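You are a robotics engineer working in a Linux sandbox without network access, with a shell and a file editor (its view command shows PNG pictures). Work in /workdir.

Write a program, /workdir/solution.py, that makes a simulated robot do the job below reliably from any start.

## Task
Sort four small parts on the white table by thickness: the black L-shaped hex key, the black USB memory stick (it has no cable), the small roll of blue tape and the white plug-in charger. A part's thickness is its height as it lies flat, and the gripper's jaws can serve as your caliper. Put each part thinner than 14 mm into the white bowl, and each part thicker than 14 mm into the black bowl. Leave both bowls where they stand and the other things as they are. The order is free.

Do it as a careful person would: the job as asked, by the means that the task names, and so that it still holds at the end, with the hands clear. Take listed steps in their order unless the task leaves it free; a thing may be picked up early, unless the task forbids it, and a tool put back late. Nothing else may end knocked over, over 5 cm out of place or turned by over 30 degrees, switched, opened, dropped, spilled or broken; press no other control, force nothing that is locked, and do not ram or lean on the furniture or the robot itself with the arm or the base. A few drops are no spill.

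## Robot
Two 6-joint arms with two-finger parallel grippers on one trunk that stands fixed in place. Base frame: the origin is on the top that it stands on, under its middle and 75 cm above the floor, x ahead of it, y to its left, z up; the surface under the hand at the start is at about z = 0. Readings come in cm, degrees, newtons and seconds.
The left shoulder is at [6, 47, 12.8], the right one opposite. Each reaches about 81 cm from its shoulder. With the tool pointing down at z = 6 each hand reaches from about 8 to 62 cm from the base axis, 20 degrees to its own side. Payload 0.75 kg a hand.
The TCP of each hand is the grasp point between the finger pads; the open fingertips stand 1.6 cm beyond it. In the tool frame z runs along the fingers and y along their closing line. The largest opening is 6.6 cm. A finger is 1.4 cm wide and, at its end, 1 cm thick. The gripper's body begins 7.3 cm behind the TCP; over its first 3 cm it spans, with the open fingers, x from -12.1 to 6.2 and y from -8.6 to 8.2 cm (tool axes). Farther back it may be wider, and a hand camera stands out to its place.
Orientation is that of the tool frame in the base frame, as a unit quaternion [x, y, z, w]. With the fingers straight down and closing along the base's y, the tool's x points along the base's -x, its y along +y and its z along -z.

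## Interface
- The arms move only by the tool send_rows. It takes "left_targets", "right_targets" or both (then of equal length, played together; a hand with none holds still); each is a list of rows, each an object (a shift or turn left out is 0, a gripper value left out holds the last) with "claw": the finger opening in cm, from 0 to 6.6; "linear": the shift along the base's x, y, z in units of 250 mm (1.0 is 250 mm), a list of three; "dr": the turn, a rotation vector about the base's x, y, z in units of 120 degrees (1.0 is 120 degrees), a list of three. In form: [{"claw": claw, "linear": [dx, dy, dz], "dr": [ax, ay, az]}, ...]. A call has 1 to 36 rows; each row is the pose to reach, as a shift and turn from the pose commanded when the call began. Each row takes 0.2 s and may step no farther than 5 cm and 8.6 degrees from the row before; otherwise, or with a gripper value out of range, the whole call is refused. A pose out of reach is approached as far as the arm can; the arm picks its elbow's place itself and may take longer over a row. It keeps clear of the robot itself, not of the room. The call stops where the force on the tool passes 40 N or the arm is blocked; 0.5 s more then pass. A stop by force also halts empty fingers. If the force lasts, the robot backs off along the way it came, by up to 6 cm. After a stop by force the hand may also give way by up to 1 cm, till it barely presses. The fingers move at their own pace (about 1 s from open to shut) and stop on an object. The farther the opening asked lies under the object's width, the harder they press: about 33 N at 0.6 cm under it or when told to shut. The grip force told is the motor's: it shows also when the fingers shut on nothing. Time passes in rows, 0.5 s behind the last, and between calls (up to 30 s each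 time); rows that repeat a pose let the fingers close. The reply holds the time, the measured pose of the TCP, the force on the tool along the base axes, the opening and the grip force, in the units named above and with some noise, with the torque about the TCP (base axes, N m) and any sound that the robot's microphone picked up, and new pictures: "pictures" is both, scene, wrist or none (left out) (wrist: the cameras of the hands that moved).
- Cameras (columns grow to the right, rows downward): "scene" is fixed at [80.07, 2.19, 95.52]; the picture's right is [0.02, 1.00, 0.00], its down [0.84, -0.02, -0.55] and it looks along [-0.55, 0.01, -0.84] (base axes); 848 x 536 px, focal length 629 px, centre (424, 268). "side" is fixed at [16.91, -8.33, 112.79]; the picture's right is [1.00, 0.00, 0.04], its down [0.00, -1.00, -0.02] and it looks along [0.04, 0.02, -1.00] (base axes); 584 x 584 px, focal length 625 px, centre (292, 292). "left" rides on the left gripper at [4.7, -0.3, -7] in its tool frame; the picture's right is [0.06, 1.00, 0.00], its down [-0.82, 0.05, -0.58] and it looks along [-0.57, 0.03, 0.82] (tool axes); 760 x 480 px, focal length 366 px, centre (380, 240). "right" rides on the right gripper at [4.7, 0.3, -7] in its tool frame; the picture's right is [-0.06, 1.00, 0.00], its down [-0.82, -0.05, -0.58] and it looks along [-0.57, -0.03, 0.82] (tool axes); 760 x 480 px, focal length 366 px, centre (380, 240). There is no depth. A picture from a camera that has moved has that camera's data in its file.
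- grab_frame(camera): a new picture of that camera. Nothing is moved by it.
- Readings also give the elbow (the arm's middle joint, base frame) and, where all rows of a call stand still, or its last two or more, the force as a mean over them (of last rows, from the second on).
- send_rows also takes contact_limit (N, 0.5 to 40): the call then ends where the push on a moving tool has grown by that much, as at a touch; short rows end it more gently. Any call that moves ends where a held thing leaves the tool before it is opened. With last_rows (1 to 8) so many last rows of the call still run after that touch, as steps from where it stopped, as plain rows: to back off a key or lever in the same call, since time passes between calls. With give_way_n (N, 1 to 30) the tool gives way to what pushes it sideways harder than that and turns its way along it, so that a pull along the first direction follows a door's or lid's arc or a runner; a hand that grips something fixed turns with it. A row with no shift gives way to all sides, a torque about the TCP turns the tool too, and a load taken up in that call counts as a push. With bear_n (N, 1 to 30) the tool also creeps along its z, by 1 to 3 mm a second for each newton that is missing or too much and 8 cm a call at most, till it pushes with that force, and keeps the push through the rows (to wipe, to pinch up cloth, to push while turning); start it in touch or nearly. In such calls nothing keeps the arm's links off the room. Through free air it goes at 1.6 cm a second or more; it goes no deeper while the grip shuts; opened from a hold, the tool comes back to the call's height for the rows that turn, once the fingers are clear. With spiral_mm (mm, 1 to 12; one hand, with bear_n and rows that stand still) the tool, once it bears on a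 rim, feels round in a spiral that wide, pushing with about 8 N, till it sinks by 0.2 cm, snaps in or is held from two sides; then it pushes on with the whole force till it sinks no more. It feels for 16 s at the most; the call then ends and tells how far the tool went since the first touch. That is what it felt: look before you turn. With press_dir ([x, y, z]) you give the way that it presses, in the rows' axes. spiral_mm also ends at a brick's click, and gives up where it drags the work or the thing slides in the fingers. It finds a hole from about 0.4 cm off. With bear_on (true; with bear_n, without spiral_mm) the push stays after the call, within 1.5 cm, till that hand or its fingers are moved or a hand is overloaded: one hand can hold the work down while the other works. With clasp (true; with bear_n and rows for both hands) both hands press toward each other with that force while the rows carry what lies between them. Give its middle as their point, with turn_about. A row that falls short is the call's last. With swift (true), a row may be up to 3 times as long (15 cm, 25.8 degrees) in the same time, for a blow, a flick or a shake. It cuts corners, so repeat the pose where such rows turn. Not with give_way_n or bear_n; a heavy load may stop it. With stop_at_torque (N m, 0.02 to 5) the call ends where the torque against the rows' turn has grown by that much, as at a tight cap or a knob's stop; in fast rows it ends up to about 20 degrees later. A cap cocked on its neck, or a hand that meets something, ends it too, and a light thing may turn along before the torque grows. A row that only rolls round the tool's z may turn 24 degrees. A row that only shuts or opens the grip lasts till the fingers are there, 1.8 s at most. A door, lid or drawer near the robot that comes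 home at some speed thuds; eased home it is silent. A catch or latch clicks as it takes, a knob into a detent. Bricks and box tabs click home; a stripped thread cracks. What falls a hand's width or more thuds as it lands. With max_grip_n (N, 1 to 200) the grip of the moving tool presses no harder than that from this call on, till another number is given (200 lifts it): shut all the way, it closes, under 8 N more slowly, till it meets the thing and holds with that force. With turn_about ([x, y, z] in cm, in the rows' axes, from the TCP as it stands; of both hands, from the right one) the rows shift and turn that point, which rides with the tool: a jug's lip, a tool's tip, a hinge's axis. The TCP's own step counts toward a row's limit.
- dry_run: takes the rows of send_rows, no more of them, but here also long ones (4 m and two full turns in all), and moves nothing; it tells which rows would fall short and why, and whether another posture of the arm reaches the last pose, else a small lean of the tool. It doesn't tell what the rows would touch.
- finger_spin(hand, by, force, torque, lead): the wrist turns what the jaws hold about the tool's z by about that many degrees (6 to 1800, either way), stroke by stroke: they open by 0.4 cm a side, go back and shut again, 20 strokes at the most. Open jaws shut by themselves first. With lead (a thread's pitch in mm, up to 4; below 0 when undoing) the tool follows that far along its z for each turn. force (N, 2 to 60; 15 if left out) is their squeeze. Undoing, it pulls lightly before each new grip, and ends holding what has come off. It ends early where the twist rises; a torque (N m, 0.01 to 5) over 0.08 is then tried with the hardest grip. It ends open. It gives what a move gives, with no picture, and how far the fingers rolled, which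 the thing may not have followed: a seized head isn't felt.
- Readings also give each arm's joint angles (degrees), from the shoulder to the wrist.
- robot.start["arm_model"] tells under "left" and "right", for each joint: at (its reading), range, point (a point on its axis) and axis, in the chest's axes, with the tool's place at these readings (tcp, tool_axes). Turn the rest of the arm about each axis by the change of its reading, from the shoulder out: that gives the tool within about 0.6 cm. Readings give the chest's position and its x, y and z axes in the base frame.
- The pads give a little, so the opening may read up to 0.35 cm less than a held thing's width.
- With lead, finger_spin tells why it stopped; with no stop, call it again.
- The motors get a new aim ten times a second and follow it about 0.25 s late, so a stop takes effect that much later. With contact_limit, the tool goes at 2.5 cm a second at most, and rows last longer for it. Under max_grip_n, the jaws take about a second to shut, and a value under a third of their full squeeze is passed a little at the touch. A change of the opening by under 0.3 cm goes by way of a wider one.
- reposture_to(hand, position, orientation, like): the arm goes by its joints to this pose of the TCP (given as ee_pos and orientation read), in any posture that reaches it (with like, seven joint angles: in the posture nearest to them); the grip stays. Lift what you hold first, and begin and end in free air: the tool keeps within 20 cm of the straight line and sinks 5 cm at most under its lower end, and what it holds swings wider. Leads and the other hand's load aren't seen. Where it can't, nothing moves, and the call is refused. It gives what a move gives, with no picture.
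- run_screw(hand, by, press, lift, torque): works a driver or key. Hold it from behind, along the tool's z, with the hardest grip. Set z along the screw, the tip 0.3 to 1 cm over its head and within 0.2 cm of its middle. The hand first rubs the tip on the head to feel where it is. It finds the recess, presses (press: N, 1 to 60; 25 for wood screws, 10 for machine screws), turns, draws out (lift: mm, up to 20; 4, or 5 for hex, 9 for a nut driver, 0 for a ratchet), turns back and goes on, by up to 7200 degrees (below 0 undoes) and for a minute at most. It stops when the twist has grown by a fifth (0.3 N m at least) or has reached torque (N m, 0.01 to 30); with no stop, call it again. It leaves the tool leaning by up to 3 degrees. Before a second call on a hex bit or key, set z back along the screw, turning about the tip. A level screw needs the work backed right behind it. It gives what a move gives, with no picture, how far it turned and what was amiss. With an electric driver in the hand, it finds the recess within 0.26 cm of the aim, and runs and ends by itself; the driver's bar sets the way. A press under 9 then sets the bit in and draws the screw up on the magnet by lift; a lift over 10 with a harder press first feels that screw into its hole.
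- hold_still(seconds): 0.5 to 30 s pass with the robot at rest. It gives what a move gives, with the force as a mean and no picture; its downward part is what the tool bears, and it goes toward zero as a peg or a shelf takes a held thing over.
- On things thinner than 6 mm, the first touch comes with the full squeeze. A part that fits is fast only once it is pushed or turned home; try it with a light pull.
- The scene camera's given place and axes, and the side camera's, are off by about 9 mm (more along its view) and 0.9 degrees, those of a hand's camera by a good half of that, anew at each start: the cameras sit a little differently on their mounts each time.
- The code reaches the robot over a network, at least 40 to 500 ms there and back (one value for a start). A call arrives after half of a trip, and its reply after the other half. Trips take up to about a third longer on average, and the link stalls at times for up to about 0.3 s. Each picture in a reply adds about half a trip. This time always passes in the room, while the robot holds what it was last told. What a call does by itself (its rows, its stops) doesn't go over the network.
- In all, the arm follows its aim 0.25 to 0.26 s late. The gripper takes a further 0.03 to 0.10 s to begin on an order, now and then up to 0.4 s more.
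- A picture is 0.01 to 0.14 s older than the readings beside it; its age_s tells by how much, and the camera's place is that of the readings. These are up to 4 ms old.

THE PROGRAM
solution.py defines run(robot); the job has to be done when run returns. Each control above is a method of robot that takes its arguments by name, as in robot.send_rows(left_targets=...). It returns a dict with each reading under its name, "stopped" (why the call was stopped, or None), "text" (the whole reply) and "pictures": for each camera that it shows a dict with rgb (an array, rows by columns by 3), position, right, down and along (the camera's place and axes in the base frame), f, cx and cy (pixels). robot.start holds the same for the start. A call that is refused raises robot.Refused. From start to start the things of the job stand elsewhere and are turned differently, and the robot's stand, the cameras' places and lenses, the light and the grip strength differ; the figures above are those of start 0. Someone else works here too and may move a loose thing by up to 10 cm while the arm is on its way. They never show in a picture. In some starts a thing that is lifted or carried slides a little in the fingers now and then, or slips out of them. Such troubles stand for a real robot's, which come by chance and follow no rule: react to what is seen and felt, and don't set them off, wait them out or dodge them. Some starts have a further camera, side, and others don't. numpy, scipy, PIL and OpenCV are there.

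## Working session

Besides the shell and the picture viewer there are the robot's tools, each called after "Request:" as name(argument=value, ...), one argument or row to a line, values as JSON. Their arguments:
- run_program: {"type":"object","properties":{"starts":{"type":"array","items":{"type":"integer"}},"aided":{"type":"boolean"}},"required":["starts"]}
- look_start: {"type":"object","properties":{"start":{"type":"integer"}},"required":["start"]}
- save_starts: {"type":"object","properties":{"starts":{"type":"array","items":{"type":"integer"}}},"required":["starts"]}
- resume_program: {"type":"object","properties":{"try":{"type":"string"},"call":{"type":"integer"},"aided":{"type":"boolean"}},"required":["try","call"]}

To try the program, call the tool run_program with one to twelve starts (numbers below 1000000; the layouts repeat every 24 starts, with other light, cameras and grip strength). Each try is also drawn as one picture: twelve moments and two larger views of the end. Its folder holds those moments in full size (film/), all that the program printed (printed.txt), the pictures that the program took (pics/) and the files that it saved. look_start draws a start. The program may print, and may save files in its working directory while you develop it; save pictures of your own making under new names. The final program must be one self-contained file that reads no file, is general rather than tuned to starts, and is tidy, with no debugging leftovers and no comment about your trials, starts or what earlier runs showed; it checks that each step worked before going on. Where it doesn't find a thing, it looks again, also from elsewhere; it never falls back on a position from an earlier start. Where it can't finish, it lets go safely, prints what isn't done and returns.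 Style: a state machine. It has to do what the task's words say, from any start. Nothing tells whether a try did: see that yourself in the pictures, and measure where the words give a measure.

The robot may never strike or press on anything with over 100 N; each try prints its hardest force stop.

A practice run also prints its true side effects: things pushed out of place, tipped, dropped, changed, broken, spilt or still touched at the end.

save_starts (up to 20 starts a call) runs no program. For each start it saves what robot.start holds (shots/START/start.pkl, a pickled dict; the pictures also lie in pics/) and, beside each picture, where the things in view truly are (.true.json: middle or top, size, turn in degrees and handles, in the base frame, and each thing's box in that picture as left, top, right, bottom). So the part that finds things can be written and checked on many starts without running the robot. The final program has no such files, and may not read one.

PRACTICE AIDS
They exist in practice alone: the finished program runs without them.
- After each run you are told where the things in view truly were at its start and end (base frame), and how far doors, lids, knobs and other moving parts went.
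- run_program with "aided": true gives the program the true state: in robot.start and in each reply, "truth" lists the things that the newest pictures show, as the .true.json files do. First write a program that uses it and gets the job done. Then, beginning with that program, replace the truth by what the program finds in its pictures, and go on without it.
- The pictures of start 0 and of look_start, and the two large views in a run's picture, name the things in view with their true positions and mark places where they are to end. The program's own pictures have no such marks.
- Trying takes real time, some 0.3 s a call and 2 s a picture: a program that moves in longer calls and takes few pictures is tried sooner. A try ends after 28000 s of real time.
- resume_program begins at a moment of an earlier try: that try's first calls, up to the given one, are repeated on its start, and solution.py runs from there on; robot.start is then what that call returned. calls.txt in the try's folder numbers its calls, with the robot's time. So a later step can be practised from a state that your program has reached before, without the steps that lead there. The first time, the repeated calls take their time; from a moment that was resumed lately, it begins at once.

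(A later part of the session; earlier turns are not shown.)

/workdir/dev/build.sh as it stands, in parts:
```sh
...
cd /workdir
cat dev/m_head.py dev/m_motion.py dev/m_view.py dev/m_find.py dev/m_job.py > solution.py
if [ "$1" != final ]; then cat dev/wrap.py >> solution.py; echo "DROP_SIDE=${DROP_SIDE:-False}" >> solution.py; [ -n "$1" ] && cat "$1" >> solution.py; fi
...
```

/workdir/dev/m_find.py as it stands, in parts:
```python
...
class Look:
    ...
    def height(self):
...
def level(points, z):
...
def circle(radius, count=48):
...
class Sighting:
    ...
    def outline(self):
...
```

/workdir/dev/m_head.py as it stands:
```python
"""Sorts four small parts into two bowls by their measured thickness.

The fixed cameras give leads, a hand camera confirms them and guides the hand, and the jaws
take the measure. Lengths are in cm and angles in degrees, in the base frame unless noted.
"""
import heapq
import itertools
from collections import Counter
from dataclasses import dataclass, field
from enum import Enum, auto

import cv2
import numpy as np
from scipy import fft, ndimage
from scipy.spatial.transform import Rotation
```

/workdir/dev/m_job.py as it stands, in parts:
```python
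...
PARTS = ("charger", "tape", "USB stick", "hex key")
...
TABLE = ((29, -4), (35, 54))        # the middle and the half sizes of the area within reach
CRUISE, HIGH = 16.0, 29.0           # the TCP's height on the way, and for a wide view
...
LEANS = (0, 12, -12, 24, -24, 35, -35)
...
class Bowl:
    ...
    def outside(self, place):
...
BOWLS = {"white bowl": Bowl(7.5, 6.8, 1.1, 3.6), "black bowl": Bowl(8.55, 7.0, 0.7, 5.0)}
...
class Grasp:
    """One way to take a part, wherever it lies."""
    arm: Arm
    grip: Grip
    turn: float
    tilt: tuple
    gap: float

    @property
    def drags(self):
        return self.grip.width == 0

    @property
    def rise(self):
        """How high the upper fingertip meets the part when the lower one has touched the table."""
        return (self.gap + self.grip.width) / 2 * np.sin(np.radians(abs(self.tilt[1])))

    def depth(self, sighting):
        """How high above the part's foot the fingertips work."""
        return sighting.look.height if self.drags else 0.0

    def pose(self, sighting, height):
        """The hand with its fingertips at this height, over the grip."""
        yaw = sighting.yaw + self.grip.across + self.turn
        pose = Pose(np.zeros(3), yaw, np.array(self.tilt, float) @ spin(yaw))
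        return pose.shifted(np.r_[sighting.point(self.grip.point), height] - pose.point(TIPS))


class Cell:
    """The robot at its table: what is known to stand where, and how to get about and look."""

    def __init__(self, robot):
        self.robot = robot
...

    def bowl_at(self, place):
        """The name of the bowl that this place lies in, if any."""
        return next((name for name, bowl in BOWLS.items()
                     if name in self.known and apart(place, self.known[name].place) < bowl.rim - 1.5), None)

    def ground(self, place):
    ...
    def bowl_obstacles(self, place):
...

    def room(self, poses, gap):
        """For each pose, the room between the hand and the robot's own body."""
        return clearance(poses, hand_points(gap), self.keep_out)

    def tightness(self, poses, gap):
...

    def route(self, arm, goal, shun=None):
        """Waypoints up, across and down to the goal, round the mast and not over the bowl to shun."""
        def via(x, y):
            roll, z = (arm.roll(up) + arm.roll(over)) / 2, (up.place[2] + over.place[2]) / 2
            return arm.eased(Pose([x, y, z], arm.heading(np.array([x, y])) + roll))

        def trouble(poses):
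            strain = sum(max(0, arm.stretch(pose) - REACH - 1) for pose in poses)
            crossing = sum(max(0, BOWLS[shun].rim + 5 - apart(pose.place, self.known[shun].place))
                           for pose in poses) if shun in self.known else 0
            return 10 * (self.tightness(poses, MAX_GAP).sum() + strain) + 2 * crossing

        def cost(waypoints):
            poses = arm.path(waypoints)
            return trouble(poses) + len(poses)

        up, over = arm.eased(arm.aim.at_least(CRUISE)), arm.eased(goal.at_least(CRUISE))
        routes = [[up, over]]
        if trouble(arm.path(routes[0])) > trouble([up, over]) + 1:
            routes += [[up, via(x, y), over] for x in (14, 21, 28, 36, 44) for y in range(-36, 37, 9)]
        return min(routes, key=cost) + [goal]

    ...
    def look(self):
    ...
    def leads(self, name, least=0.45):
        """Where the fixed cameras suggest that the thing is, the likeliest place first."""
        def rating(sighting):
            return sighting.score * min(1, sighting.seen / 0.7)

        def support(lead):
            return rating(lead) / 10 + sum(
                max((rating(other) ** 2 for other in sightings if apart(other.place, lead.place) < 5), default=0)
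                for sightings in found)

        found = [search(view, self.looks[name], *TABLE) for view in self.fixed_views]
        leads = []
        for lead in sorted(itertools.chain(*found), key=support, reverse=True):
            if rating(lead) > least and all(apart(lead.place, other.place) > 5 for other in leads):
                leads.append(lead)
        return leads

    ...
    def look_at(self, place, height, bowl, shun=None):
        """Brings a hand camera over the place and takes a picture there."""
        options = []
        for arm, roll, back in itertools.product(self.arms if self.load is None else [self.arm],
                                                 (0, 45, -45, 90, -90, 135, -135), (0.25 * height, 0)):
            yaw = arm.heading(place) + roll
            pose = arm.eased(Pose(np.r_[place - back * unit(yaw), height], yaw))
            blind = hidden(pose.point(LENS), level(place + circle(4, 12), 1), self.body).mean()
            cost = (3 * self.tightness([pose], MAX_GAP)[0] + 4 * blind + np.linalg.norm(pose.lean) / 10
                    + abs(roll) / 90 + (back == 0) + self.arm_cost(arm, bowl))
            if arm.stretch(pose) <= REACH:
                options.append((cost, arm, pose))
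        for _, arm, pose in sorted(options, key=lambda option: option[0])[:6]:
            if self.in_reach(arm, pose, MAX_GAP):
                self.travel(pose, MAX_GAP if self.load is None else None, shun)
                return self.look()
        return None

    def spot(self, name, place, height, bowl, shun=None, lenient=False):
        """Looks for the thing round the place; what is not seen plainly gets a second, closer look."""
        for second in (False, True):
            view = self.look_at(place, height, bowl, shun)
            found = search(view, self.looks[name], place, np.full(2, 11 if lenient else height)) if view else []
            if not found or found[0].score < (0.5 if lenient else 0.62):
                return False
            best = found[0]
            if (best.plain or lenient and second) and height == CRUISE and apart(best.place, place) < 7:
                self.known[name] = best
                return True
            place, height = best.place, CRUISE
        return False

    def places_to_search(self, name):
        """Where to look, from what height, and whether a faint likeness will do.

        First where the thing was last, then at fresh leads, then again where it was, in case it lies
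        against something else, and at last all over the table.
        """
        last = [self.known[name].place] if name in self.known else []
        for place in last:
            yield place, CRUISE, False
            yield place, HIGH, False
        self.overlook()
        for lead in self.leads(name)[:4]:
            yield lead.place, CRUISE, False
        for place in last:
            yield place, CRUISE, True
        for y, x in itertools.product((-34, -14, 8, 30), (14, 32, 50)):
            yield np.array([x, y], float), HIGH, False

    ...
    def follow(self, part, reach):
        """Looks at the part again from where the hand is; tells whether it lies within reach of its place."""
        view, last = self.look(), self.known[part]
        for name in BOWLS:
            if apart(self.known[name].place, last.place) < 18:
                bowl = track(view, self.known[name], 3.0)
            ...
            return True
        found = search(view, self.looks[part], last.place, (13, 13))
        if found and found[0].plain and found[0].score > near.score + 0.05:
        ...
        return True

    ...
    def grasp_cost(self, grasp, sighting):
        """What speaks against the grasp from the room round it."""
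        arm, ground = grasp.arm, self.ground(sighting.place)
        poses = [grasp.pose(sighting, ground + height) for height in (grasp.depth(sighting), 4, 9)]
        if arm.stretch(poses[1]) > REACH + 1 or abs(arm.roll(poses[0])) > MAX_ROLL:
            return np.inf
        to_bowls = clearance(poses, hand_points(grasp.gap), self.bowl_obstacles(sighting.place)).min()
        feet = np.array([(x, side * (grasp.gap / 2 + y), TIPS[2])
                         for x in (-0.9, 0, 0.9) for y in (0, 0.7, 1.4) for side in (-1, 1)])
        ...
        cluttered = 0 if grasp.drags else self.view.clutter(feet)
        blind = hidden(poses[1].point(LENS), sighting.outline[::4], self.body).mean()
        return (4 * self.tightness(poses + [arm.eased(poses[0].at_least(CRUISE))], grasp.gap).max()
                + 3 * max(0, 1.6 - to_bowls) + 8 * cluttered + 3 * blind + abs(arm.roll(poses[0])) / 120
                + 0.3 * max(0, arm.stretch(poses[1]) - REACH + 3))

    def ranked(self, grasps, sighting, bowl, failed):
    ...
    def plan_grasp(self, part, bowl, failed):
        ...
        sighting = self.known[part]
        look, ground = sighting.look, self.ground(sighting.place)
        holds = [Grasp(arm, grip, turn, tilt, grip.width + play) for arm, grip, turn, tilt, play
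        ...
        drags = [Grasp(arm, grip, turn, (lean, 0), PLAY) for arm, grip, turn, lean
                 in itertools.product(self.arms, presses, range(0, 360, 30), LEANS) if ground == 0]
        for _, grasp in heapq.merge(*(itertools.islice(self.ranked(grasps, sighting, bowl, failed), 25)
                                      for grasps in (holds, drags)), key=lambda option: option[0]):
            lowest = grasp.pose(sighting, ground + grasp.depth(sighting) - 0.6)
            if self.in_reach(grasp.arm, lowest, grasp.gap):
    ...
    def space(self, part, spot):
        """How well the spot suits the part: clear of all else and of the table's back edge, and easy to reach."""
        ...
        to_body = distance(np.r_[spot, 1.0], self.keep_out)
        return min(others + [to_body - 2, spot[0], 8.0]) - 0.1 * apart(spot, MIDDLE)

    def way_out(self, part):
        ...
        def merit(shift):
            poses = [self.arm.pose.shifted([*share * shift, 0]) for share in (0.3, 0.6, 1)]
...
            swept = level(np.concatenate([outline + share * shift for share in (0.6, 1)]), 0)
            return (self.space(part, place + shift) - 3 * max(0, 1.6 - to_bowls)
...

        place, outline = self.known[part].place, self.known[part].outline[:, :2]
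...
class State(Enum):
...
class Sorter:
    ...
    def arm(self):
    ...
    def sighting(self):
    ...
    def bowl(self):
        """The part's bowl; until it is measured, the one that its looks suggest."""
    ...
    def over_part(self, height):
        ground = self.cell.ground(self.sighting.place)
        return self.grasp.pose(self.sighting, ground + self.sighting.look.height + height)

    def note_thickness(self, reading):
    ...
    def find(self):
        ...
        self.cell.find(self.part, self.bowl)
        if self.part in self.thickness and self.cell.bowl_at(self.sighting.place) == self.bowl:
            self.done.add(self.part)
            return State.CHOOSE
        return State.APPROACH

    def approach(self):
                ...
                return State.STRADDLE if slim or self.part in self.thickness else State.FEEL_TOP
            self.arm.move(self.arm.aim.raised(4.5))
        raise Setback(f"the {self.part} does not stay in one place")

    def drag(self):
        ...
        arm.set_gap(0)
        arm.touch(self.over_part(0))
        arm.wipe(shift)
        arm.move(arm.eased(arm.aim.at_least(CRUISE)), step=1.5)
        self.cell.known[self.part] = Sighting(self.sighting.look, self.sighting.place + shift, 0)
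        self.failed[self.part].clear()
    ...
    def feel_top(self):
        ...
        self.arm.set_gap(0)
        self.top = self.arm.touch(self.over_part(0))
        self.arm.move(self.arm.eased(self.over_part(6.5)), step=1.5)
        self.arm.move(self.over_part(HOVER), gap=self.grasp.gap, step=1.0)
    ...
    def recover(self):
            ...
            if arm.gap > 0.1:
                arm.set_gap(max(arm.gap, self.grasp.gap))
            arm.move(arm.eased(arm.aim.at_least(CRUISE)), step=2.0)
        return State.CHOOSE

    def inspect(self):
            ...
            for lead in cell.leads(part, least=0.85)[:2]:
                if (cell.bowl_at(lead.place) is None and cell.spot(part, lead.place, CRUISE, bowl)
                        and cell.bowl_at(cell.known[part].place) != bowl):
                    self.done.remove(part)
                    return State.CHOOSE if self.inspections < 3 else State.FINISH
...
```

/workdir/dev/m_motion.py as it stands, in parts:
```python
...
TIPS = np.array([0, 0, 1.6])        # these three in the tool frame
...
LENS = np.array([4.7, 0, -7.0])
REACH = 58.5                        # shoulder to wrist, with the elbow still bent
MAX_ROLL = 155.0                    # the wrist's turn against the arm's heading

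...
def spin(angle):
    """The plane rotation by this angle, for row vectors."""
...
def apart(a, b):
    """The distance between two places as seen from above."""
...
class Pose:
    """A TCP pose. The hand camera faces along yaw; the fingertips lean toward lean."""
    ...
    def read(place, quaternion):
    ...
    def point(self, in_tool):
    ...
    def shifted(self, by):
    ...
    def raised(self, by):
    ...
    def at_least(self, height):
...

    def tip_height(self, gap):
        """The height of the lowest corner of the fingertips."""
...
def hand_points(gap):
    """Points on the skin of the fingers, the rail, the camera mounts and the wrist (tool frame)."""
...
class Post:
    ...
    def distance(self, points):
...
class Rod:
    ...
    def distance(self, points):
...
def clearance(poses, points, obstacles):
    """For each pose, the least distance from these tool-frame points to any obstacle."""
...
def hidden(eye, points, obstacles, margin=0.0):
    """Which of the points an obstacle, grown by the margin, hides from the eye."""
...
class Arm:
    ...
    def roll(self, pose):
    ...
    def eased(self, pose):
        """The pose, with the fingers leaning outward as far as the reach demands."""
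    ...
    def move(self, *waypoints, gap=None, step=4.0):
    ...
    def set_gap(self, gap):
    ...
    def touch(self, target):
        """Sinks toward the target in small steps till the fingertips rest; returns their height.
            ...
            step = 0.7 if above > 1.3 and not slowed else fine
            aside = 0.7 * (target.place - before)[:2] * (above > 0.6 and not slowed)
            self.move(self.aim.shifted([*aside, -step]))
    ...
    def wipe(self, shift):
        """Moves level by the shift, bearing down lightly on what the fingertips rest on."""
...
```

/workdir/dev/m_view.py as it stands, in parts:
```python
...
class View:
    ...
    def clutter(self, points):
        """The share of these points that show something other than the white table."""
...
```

View /workdir/dev/m0.jpg

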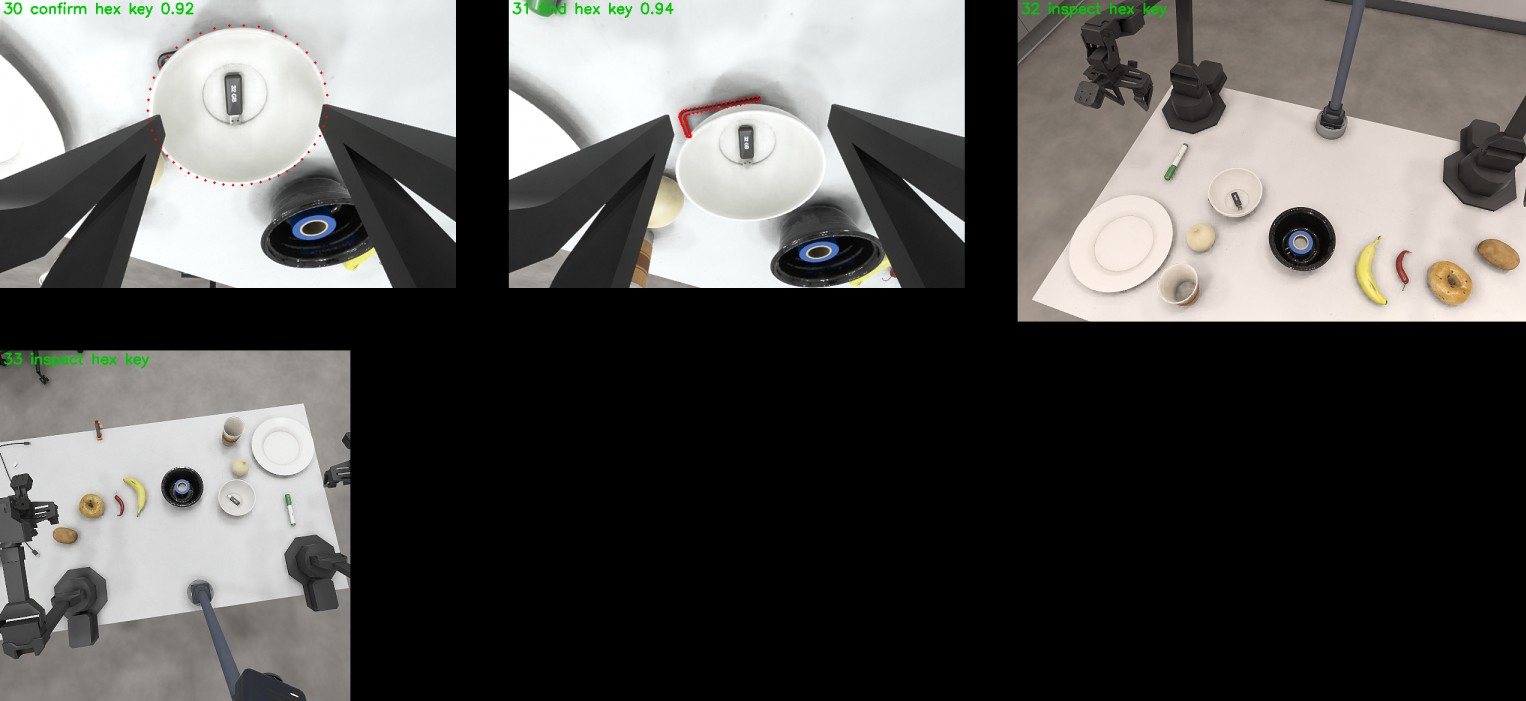

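```bash
cd /workdir && cp dev/m_job.py dev/old_job2.py && python3 - <<'E'
def rep(s,a,b,n=1):
    assert s.count(a)>=1,a
    assert n==0 or s.count(a)==n,(a,s.count(a))
    return s.replace(a,b)
p='dev/m_motion.py'; s=open(p).read()
s=rep(s,'''    def tip_height(self, gap):''','''    @property
    def slant(self):
        """The level shift for each cm that the hand rises when it backs out along its fingers."""
        return self.axes[:2, 2] / self.axes[2, 2]

    def backed(self, rise):
        return self.shifted(np.r_[self.slant, 1] * max(0.0, rise))

    def tip_height(self, gap):''')
s=rep(s,'''            aside = 0.7 * (target.place - before)[:2] * (above > 0.6 and not slowed)''',
'''            ahead = target.backed(above - step - SHEER).place
            aside = 0.7 * (ahead - before)[:2] * (above > 0.6 and not slowed)''')
s=rep(s,'''MAX_ROLL = 155.0 ''','''SHEER = 1.2                         # the hand comes in along its fingers, and straight down this last bit
MAX_ROLL = 155.0 ''')
open(p,'w').write(s)

p='dev/m_job.py'; s=open(p).read()
s=rep(s,'''        """The hand with its fingertips at this height, over the grip."""
        yaw = sighting.yaw + self.grip.across + self.turn
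        pose = Pose(np.zeros(3), yaw, np.array(self.tilt, float) @ spin(yaw))
        return pose.shifted(np.r_[sighting.point(self.grip.point), height] - pose.point(TIPS))
''','''        """The hand on its way to the grip, with its fingertips at this height."""
        yaw = sighting.yaw + self.grip.across + self.turn
        pose = Pose(np.zeros(3), yaw, np.array(self.tilt, float) @ spin(yaw))
        low = min(height, self.depth(sighting) + SHEER)
        return pose.shifted(np.r_[sighting.point(self.grip.point), low] - pose.point(TIPS)).backed(height - low)
''')
a=s.index('    def bowl_at(self'); b=s.index('    def room(self')
s=s[:a]+'''    @property
    def bowls(self):
        """The known bowls as obstacles."""
        return [bowl.outside(self.known[name].place) for name, bowl in BOWLS.items() if name in self.known]

    def search(self, view, name, centre, reach):
        """Sightings of the thing on the table; what shows through a bowl's opening is not."""
        def in_bowl(place, bowl):
            at_rim = place + (view.position[:2] - place) * bowl.height / view.position[2]
            return apart(at_rim, bowl.centre) < bowl.top

        return [sighting for sighting in search(view, self.looks[name], centre, reach)
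                if name in BOWLS or not any(in_bowl(sighting.place, bowl) for bowl in self.bowls)]

    def is_wedged(self, sighting):
        """Whether the part lies so near the robot's body or a bowl that it could catch there when lifted."""
        return min(distance(level(sighting.outline[:, :2], z), self.body + self.bowls).min() for z in (0, 6.5)) < 1.3

    def blindness(self, pose, points):
        """The share of the points that the body, or a bowl beside them, hides from the hand camera."""
        bowls = [bowl for bowl in self.bowls if apart(bowl.centre, points.mean(axis=0)) > 3.5]
        return hidden(pose.point(LENS), points[distance(points, bowls) > -0.5], self.body + bowls).sum() / len(points)

'''+s[b:]
s=rep(s,"found = [search(view, self.looks[name], *TABLE) for view in self.fixed_views]","found = [self.search(view, name, *TABLE) for view in self.fixed_views]")
s=rep(s,"blind = hidden(pose.point(LENS), level(place + circle(4, 12), 1), self.body).mean()","blind = self.blindness(pose, level(place + circle(4, 12), 1))")
s=rep(s,"found = search(view, self.looks[name], place, np.full(2, 11 if lenient else height)) if view else []","found = self.search(view, name, place, np.full(2, 11 if lenient else height)) if view else []")
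s=rep(s,"found = search(view, self.looks[part], last.place, (13, 13))","found = self.search(view, part, last.place, (13, 13))")
s=rep(s,'''        First where the thing was last, then at fresh leads, then again where it was, in case it lies
        against something else, and at last all over the table.
''','''        First where the thing was last, at fresh leads and under the rim of a bowl close by; then
        again where it was, in case it lies against something else; at last all over the table.
''')
s=rep(s,'''        for place in last:
            yield place, CRUISE, True
''','''        rims = [spot for place in last for bowl in self.bowls if name in PARTS and apart(place, bowl.centre) < 15
                for spot in sorted(bowl.centre + circle(bowl.top, 6), key=lambda spot: apart(spot, place))]
        for place in rims:
            yield place, CRUISE, False
        for place in last + rims:
            yield place, CRUISE, True
''')
s=rep(s,'''        arm, ground = grasp.arm, self.ground(sighting.place)
        poses = [grasp.pose(sighting, ground + height) for height in (grasp.depth(sighting), 4, 9)]
        if arm.stretch(poses[1]) > REACH + 1 or abs(arm.roll(poses[0])) > MAX_ROLL:
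            return np.inf
        to_bowls = clearance(poses, hand_points(grasp.gap), self.bowl_obstacles(sighting.place)).min()
''','''        arm, depth = grasp.arm, grasp.depth(sighting)
        poses = [grasp.pose(sighting, height) for height in (depth, depth + SHEER, 4, 6.5, 9)]
        stretch = arm.stretch(poses[2])
        if stretch > REACH + 1 or abs(arm.roll(poses[0])) > MAX_ROLL:
            return np.inf
''')
s=rep(s,'''        blind = hidden(poses[1].point(LENS), sighting.outline[::4], self.body).mean()
        return (4 * self.tightness(poses + [arm.eased(poses[0].at_least(CRUISE))], grasp.gap).max()
                + 3 * max(0, 1.6 - to_bowls) + 8 * cluttered + 3 * blind + abs(arm.roll(poses[0])) / 120
                + 0.3 * max(0, arm.stretch(poses[1]) - REACH + 3))
''','''        return (self.crowding(poses + [arm.eased(poses[0].at_least(CRUISE))], grasp.gap) + 8 * cluttered
                + 3 * self.blindness(poses[2], sighting.outline[::4]) + abs(arm.roll(poses[0])) / 120
                + 0.3 * max(0, stretch - REACH + 3))
''')
s=rep(s,'''    def route(self, arm''','''    def crowding(self, poses, gap):
        """What it costs that the hand comes close to the body or to a bowl in any of these poses."""
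        to_bowls = clearance(poses, hand_points(gap), self.bowls).min()
        return 4 * self.tightness(poses, gap).max() + 3 * max(0, 1.6 - to_bowls) + 8 * max(0, 0.6 - to_bowls)

    def route(self, arm''')
s=rep(s,"look, ground = sighting.look, self.ground(sighting.place)","look = sighting.look")
s=rep(s,"range(0, 360, 30), LEANS) if ground == 0]","range(0, 360, 30), LEANS)]")
s=rep(s,"grasp.pose(sighting, ground + grasp.depth(sighting) - 0.6)","grasp.pose(sighting, grasp.depth(sighting) - 0.6)")
s=rep(s,'''            to_bowls = clearance(poses, hand_points(self.arm.gap), self.bowl_obstacles(place)).min()
''','')
s=rep(s,'''            return (self.space(part, place + shift) - 3 * max(0, 1.6 - to_bowls)
                    - 2 * self.tightness(poses, self.arm.gap).max() - 4 * self.view.clutter(swept))
''','''            return self.space(part, place + shift) - self.crowding(poses, self.arm.gap) - 4 * self.view.clutter(swept)
''')
s=rep(s,"        return min(others + [to_body - 2, spot[0], 8.0])","        return min(others + [to_body - 2, spot[0], 8.0])")
s=rep(s,'''        ground = self.cell.ground(self.sighting.place)
        return self.grasp.pose(self.sighting, ground + self.sighting.look.height + height)
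''','''        return self.grasp.pose(self.sighting, self.sighting.look.height + height)

    def withdraw(self):
        """Backs out along the fingers, then rises to the cruising height."""
        out = self.arm.aim.backed(9 - self.arm.aim.place[2])
        self.arm.move(out, self.arm.eased(out.at_least(CRUISE)), step=2.0)
''')
s=rep(s,'''        if self.part in self.thickness and self.cell.bowl_at(self.sighting.place) == self.bowl:
            self.done.add(self.part)
            return State.CHOOSE
''','')
s=rep(s,"            self.arm.move(self.arm.aim.raised(4.5))\n","            self.arm.move(self.arm.eased(self.arm.aim.backed(4.5)))\n")
s=rep(s,'''        arm.wipe(shift)
        arm.move(arm.eased(arm.aim.at_least(CRUISE)), step=1.5)
''','''        arm.wipe(shift)
        self.withdraw()
''')
s=rep(s,'''                arm.set_gap(max(arm.gap, self.grasp.gap))
            arm.move(arm.eased(arm.aim.at_least(CRUISE)), step=2.0)
''','''                arm.set_gap(max(arm.gap, self.grasp.gap))
            self.withdraw()
''')
s=rep(s,'''                if (cell.bowl_at(lead.place) is None and cell.spot(part, lead.place, CRUISE, bowl)
                        and cell.bowl_at(cell.known[part].place) != bowl):
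''','''                if cell.spot(part, lead.place, CRUISE, bowl):
''')
s=rep(s,'''        self.top = self.arm.touch(self.over_part(0))
''','''        self.top = self.arm.touch(self.on_top())
''')
s=rep(s,'''    def withdraw(self):''','''    def on_top(self):
        return self.grasp.pose(self.sighting, 0).raised(self.sighting.look.height)

    def withdraw(self):''')
s=rep(s,"        arm.touch(self.over_part(0))\n        arm.wipe","        arm.touch(self.on_top())\n        arm.wipe")
open(p,'w').write(s)
E
grep -n "ground\|bowl_at\|bowl_obst" dev/m_job.py; grep -h "inbowl" runs/02[34]*/trace.txt | awk '{printf "%s %s  ", substr($3,1,1), $4; if(NR%12==0) print ""}'
```

```text
w 15.4  b 38.7  d 7.0  d 17.3  w 14.8  b 29.1  d 6.8  d 13.6  w 14.4  b 27.2  d 6.9  d 14.8  
w 17.9  b 26.2  d 7.0  d 14.3  w 15.4  b 27.4  d 7.1  d 13.9  w 16.9  b 26.9  d 7.2  d 13.9  
w 15.3  b 36.3  d 7.1  d 14.1  w 18.5  b 27.7  d 6.8  d 13.1  w 15.7  b 28.9  d 6.9  d 18.9  
w 14.7  b 26.4  d 7.3  d 14.8  w 14.8  b 31.9  d 7.8  d 15.5  w 15.1  b 33.2  d 6.9  d 14.2  
w 20.9  b 27.8  d 6.7  d 14.0  w 15.3  b 26.8  d 7.0  d 14.9  w 16.0  b 28.9  d 7.0  d 17.5  
w 15.2  b 28.7  d 7.2  d 14.8  w 14.7  b 26.7  d 7.4  d 14.9  w 17.4  b 33.5  d 7.2  d 13.9  
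w 14.6  b 26.7  d 6.6  d 14.3  w 14.4  b 25.8  d 6.6  d 14.9  w 14.6  b 32.3  d 7.3  d 17.9  
w 15.2  b 42.2  d 6.6  d 12.5  w 18.3  b 33.6  d 6.9  d 7.1  w 16.9  b 32.1  d 7.0  d 14.3  
```

```bash
cd /workdir; ls; ls dev; cat dev/build.sh; wc -l dev/m_*.py
```

```text
dev
pics
runs
shots
solution.py
start0
an_dry.py
an_dry2.py
an_dry3.py
an_dry4.py
base.py
build.sh
ch.py
collect.py
data.py
dbg_edge.py
ev_bb.py
ev_bowl.py
ev_fixed.py
ev_t.py
ev_wrist.py
exp1.py
fp.py
geo.py
inb.py
lib.py
m0.jpg
m1.jpg
m2.jpg
m3.jpg
m_find.py
m_head.py
m_job.py
m_motion.py
m_view.py
mont.py
mont2.py
moves.py
mv.py
old_job1.py
old_job2.py
ov.py
res.py
sat.py
show.py
slide.py
sub.py
tab.py
tab2.py
tips.py
tips2.py
wb.py
wrap.py
x_drag.py
x_drop.py
x_dry.py
x_dry2.py
x_dry3.py
x_lift.py
x_tight.py
#!/bin/bash
cd /workdir
cat dev/m_head.py dev/m_motion.py dev/m_view.py dev/m_find.py dev/m_job.py > solution.py
if [ "$1" != final ]; then cat dev/wrap.py >> solution.py; echo "DROP_SIDE=${DROP_SIDE:-False}" >> solution.py; [ -n "$1" ] && cat "$1" >> solution.py; fi
python3 -c "import solution" && rm -rf __pycache__
  288 dev/m_find.py
   15 dev/m_head.py
  680 dev/m_job.py
  313 dev/m_motion.py
  121 dev/m_view.py
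 1417 total
```

```bash
cd /workdir/dev; cat m_head.py m_motion.py
```

```text
"""Sorts four small parts into two bowls by their measured thickness.

The fixed cameras give leads, a hand camera confirms them and guides the hand, and the jaws
take the measure. Lengths are in cm and angles in degrees, in the base frame unless noted.
"""
import heapq
import itertools
from collections import Counter
from dataclasses import dataclass, field
from enum import Enum, auto

import cv2
import numpy as np
from scipy import fft, ndimage
from scipy.spatial.transform import Rotation

# --------------------------------------------------------------------------------------
# Poses and the room that the hand needs
# --------------------------------------------------------------------------------------

FINGERS_DOWN = Rotation.from_quat([0, 1, 0, 0])
MAX_GAP = 6.6
TIPS = np.array([0, 0, 1.6])        # these three in the tool frame
WRIST = np.array([0, 0, -20.0])
LENS = np.array([4.7, 0, -7.0])
REACH = 58.5                        # shoulder to wrist, with the elbow still bent
SHEER = 1.2                         # the hand comes in along its fingers, and straight down this last bit
MAX_ROLL = 155.0                    # the wrist's turn against the arm's heading


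def wrap(angle):
    return (angle + 180.0) % 360.0 - 180.0


def unit(angle):
    return np.array([np.cos(np.radians(angle)), np.sin(np.radians(angle))])


def bearing(vector):
    return float(np.degrees(np.arctan2(vector[1], vector[0])))


def spin(angle):
    """The plane rotation by this angle, for row vectors."""
    return np.array([unit(angle), unit(angle + 90)])


def apart(a, b):
    """The distance between two places as seen from above."""
    return float(np.hypot(a[0] - b[0], a[1] - b[1]))


@dataclass
class Pose:
    """A TCP pose. The hand camera faces along yaw; the fingertips lean toward lean."""
    place: np.ndarray
    yaw: float
    lean: np.ndarray = field(default_factory=lambda: np.zeros(2))

    def __post_init__(self):
        self.place = np.array(self.place, float)
        self.turn = (Rotation.from_rotvec([self.lean[1], -self.lean[0], 0], degrees=True)
                     * Rotation.from_rotvec([0, 0, self.yaw], degrees=True) * FINGERS_DOWN)
        self.axes = self.turn.as_matrix()

    @staticmethod
    def read(place, quaternion):
        turn = Rotation.from_quat(quaternion)
        fingers = turn.apply([0, 0, 1])
        lean = np.degrees(np.arccos(np.clip(-fingers[2], -1, 1))) * unit(bearing(fingers))
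        upright = Rotation.from_rotvec([-lean[1], lean[0], 0], degrees=True) * turn
        return Pose(place, bearing(upright.apply([-1, 0, 0])), lean)

    def point(self, in_tool):
        return self.place + np.asarray(in_tool) @ self.axes.T

    def shifted(self, by):
        return Pose(self.place + by, self.yaw, self.lean)

    def raised(self, by):
        return self.shifted([0, 0, by])

    def at_least(self, height):
        return self.raised(max(0.0, height - self.place[2]))

    @property
    def slant(self):
        """The level shift for each cm that the hand rises when it backs out along its fingers."""
        return self.axes[:2, 2] / self.axes[2, 2]

    def backed(self, rise):
        return self.shifted(np.r_[self.slant, 1] * max(0.0, rise))

    def tip_height(self, gap):
        """The height of the lowest corner of the fingertips."""
        corners = [TIPS + (x, y, 0) for x in (-0.4, 0.4) for y in (-gap / 2, gap / 2)]
        return float(self.point(corners)[:, 2].min())


def hand_points(gap):
    """Points on the skin of the fingers, the rail, the camera mounts and the wrist (tool frame)."""
    points = []
    for z, width, thickness in ((1.6, 0.5, 0.3), (0, 0.8, 1.0), (-2.5, 1.4, 1.8), (-5, 2.0, 2.6)):
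        points += [(x, side * (gap / 2 + y), z)
                   for x in (-width, width) for side in (-1, 1) for y in (0, thickness)]
    points += itertools.product((-3, 0, 3), (-8.6, -6, -3, 0, 3, 6, 8.6), (-7.5, -10.3))
    points += itertools.product((-12.1, -9, -6), (-3, 0, 3), (-8.5, -12))
    points += itertools.product((4.6, 6.2), (-1.2, 1.2), (-7, -9))
    points += itertools.product((-3, 3), (-3, 3), (-14, -20))
    return np.array(points, float)


@dataclass
class Post:
    """An upright round obstacle; its radius runs from foot to top."""
    centre: np.ndarray
    foot: float
    top: float
    height: float
    hollow: bool = False

    def distance(self, points):
        radial = np.linalg.norm(points[..., :2] - self.centre, axis=-1)
        wall = np.array([self.top - self.foot, self.height])
        offset = np.stack([radial - self.foot, points[..., 2]], axis=-1)
        along = np.clip(offset @ wall / (wall @ wall), 0, 1)
        to_wall = np.linalg.norm(offset - along[..., None] * wall, axis=-1)
        if self.hollow:
            return to_wall
        inside = offset[..., 0] < wall[0] * np.clip(points[..., 2] / self.height, 0, 1)
        return np.where(inside, np.maximum(points[..., 2] - self.height, -to_wall), to_wall)


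@dataclass
class Rod:
    """An obstacle round a line segment."""
    start: np.ndarray
    end: np.ndarray
    radius: float

    def distance(self, points):
        line = self.end - self.start
        along = np.clip((points - self.start) @ line / (line @ line), 0, 1)
        return np.linalg.norm(points - self.start - along[..., None] * line, axis=-1) - self.radius


def robot_body(shoulders):
    """The robot's fixed parts: the mast with its foot, and the arms' bases."""
    body = [Post(np.zeros(2), 4.9, 4.9, 4.5), Post(np.zeros(2), 4.2, 2.2, 10.5),
            Rod(np.array([0, 0, 8.0]), np.array([-17, 0, 60.0]), 1.8)]
    for shoulder in shoulders:
        body += [Post(shoulder[:2], 10.0, 10.0, 1.0), Post(shoulder[:2], 7.0, 7.0, 9.0),
                 Post(shoulder[:2], 7.0, 4.0, 17.0)]
    return body


def keep_out(shoulders):
    """What the hand has to stay clear of: the body, and a wider drum round each arm's base."""
    return robot_body(shoulders) + [Post(shoulder[:2], 11.5, 11.5, 8.5) for shoulder in shoulders]


def distance(points, obstacles):
    return np.min([np.full(points.shape[:-1], 99.0)] + [each.distance(points) for each in obstacles], axis=0)


def clearance(poses, points, obstacles):
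    """For each pose, the least distance from these tool-frame points to any obstacle."""
    return distance(np.array([pose.point(points) for pose in poses]), obstacles).min(axis=1)


def hidden(eye, points, obstacles, margin=0.0):
    """Which of the points an obstacle, grown by the margin, hides from the eye."""
    rays = points + np.geomspace(0.003, 1, 40)[:, None, None] * (eye - points)
    return np.any(distance(rays, obstacles) < margin, axis=0)


# --------------------------------------------------------------------------------------
# One arm
# --------------------------------------------------------------------------------------

class Setback(Exception):
    """A step did not work out."""


class Arm:
    def __init__(self, robot, name):
        self.robot, self.name = robot, name
        start = robot.start
        self.shoulder = np.add(start["arm_model"][name]["point"][1], start["chest position"])
        self.reply = start
        self.aim = self.pose            # the pose last commanded
        self.mount = np.zeros(3)        # how far the camera sits off its given place (tool frame)

    @property
    def pose(self):
        return Pose.read(self.reply[self.name + "_ee_pos"], self.reply[self.name + "_orientation"])

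    @property
    def gap(self):
        return self.reply[self.name + "_finger_gap"]

    @property
    def force(self):
        """The upward force on the tool, the joints' friction included."""
        return self.reply[self.name + "_force"][2]

    def heading(self, place):
        return bearing(place[:2] - self.shoulder[:2])

    def roll(self, pose):
        return wrap(pose.yaw - self.heading(pose.place))

    def stretch(self, pose):
        return float(np.linalg.norm(pose.point(WRIST) - self.shoulder))

    def eased(self, pose):
        """The pose, with the fingers leaning outward as far as the reach demands."""
        outward = unit(self.heading(pose.place))
        while self.stretch(pose) > REACH and pose.lean @ outward < 40:
            pose = Pose(pose.place, pose.yaw, pose.lean + 3 * outward)
        return pose

    def between(self, a, b, step):
        """Evenly spaced poses after a up to b, swinging round the shoulder."""
        def polar(pose):
            heading = self.heading(pose.place)
            return np.r_[apart(pose.place, self.shoulder), heading, pose.place[2],
                         self.roll(pose), pose.lean @ spin(-heading)]

        first, change = polar(a), polar(b) - polar(a)
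        arc = np.radians(change[1]) * max(first[0], first[0] + change[0])
        length = np.linalg.norm([change[0], arc, change[2]])
        turn = abs(change[1] + change[3]) + np.linalg.norm(change[4:]) + 0.7 * abs(change[1])
        count = int(np.ceil(max(length / step, turn / 8.0, 1)))
        poses = []
        for share in np.arange(1, count + 1) / count:
            radius, heading, z, roll, *lean = first + share * change
            place = np.r_[self.shoulder[:2] + radius * unit(heading), z]
            poses.append(Pose(place, heading + roll, lean @ spin(heading)))
        return poses

    def path(self, waypoints, step=4.0):
        corners = [self.aim, *waypoints]
        return [pose for a, b in zip(corners, corners[1:]) for pose in self.between(a, b, step)]

    def rows(self, poses, gap):
        claw = {} if gap is None else {"claw": float(np.clip(gap, 0, MAX_GAP))}
        rows = [{"linear": ((pose.place - self.aim.place) / 25).tolist(),
                 "dr": ((pose.turn * self.aim.turn.inv()).as_rotvec(degrees=True) / 120).tolist(),
                 **claw} for pose in poses]
        return {self.name + "_targets": rows}

    def send(self, poses, gap=None, **options):
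        """Plays the poses, in calls short enough to turn by less than half a turn."""
        for first in range(0, len(poses), 21):
            batch = poses[first:first + 21]
            try:
                self.reply = self.robot.send_rows(**self.rows(batch, gap), **options)
            except self.robot.Refused as refusal:
                raise Setback(f"a move was refused: {refusal}") from refusal
            if self.reply["stopped"] or "out of reach" in self.reply["text"]:
                self.aim = self.pose
                raise Setback(f"a move ended early: {self.reply['stopped'] or 'out of reach'}")
            self.aim = batch[-1]
        if np.linalg.norm(self.aim.place - self.pose.place) > 3.5:
            self.aim = self.pose

    def move(self, *waypoints, gap=None, step=4.0):
        poses = self.path(waypoints, step)
        self.send(poses + poses[-1:], gap)

    def nudge(self, target, gap=None):
        """Moves by the difference between the target and the measured pose."""
        now = self.pose
        self.move(Pose(self.aim.place + target.place - now.place,
                       self.aim.yaw + wrap(target.yaw - now.yaw),
                       self.aim.lean + target.lean - now.lean), gap=gap, step=1.5)

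    def set_gap(self, gap):
        self.send([self.aim] * 2, gap)

    def touch(self, target):
        """Sinks toward the target in small steps till the fingertips rest; returns their height.

        They rest when the hand lags behind a step and the upward force passes the joints' friction.
        """
        fine = np.interp(apart(target.place, self.shoulder), (18, 40), (0.18, 0.3))
        friction, slowed = 6.0, False
        while True:
            before = self.pose.place
            above = before[2] - target.place[2]
            if above < -1.2:
                raise Setback("the fingertips met nothing")
            step = 0.7 if above > 1.3 and not slowed else fine
            ahead = target.backed(above - step - SHEER).place
            aside = 0.7 * (ahead - before)[:2] * (above > 0.6 and not slowed)
            self.move(self.aim.shifted([*aside, -step]))
            sunk = before[2] - self.pose.place[2]
            slowed = sunk < 0.75 * step and self.force > friction + 2
            if sunk < 0.35 * step and self.force > friction + 6:
                height = self.pose.tip_height(self.gap)
                self.ease_off(0.6 * fine)
                return height
            if sunk > 0.9 * step:
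                friction = max(friction, self.force)

    def ease_off(self, step):
        """Takes the push off the fingertips without lifting them."""
        rest = self.pose.place[2]
        for _ in range(5):
            self.move(self.aim.raised(step))
            if self.force < 1.5 or self.pose.place[2] > rest + 0.05:
                break

    def wipe(self, shift):
        """Moves level by the shift, bearing down lightly on what the fingertips rest on."""
        shares = np.r_[0, 0, 0, np.linspace(0, 1, 14), 1]
        self.send([self.aim.shifted([*share * shift, 0]) for share in shares], bear_n=5, press_dir=[0, 0, -1])
        self.aim = self.pose.raised(-1.5)       # bearing down has sunk the command by about this much

    def can_reach(self, waypoints, gap):
        """Asks the robot whether it can run through these poses without meeting itself."""
        way, last = self.path(waypoints[:-1], 12.0), self.between([self.aim, *waypoints][-2], waypoints[-1], 2.0)
        poses = [pose for run, most in ((way, 26), (last, 10)) for pose in run[::-(len(run) // most + 1)][::-1]]
        try:
            return "fall short" not in self.robot.dry_run(**self.rows(poses, gap))["text"]
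        except self.robot.Refused:
            return False
```

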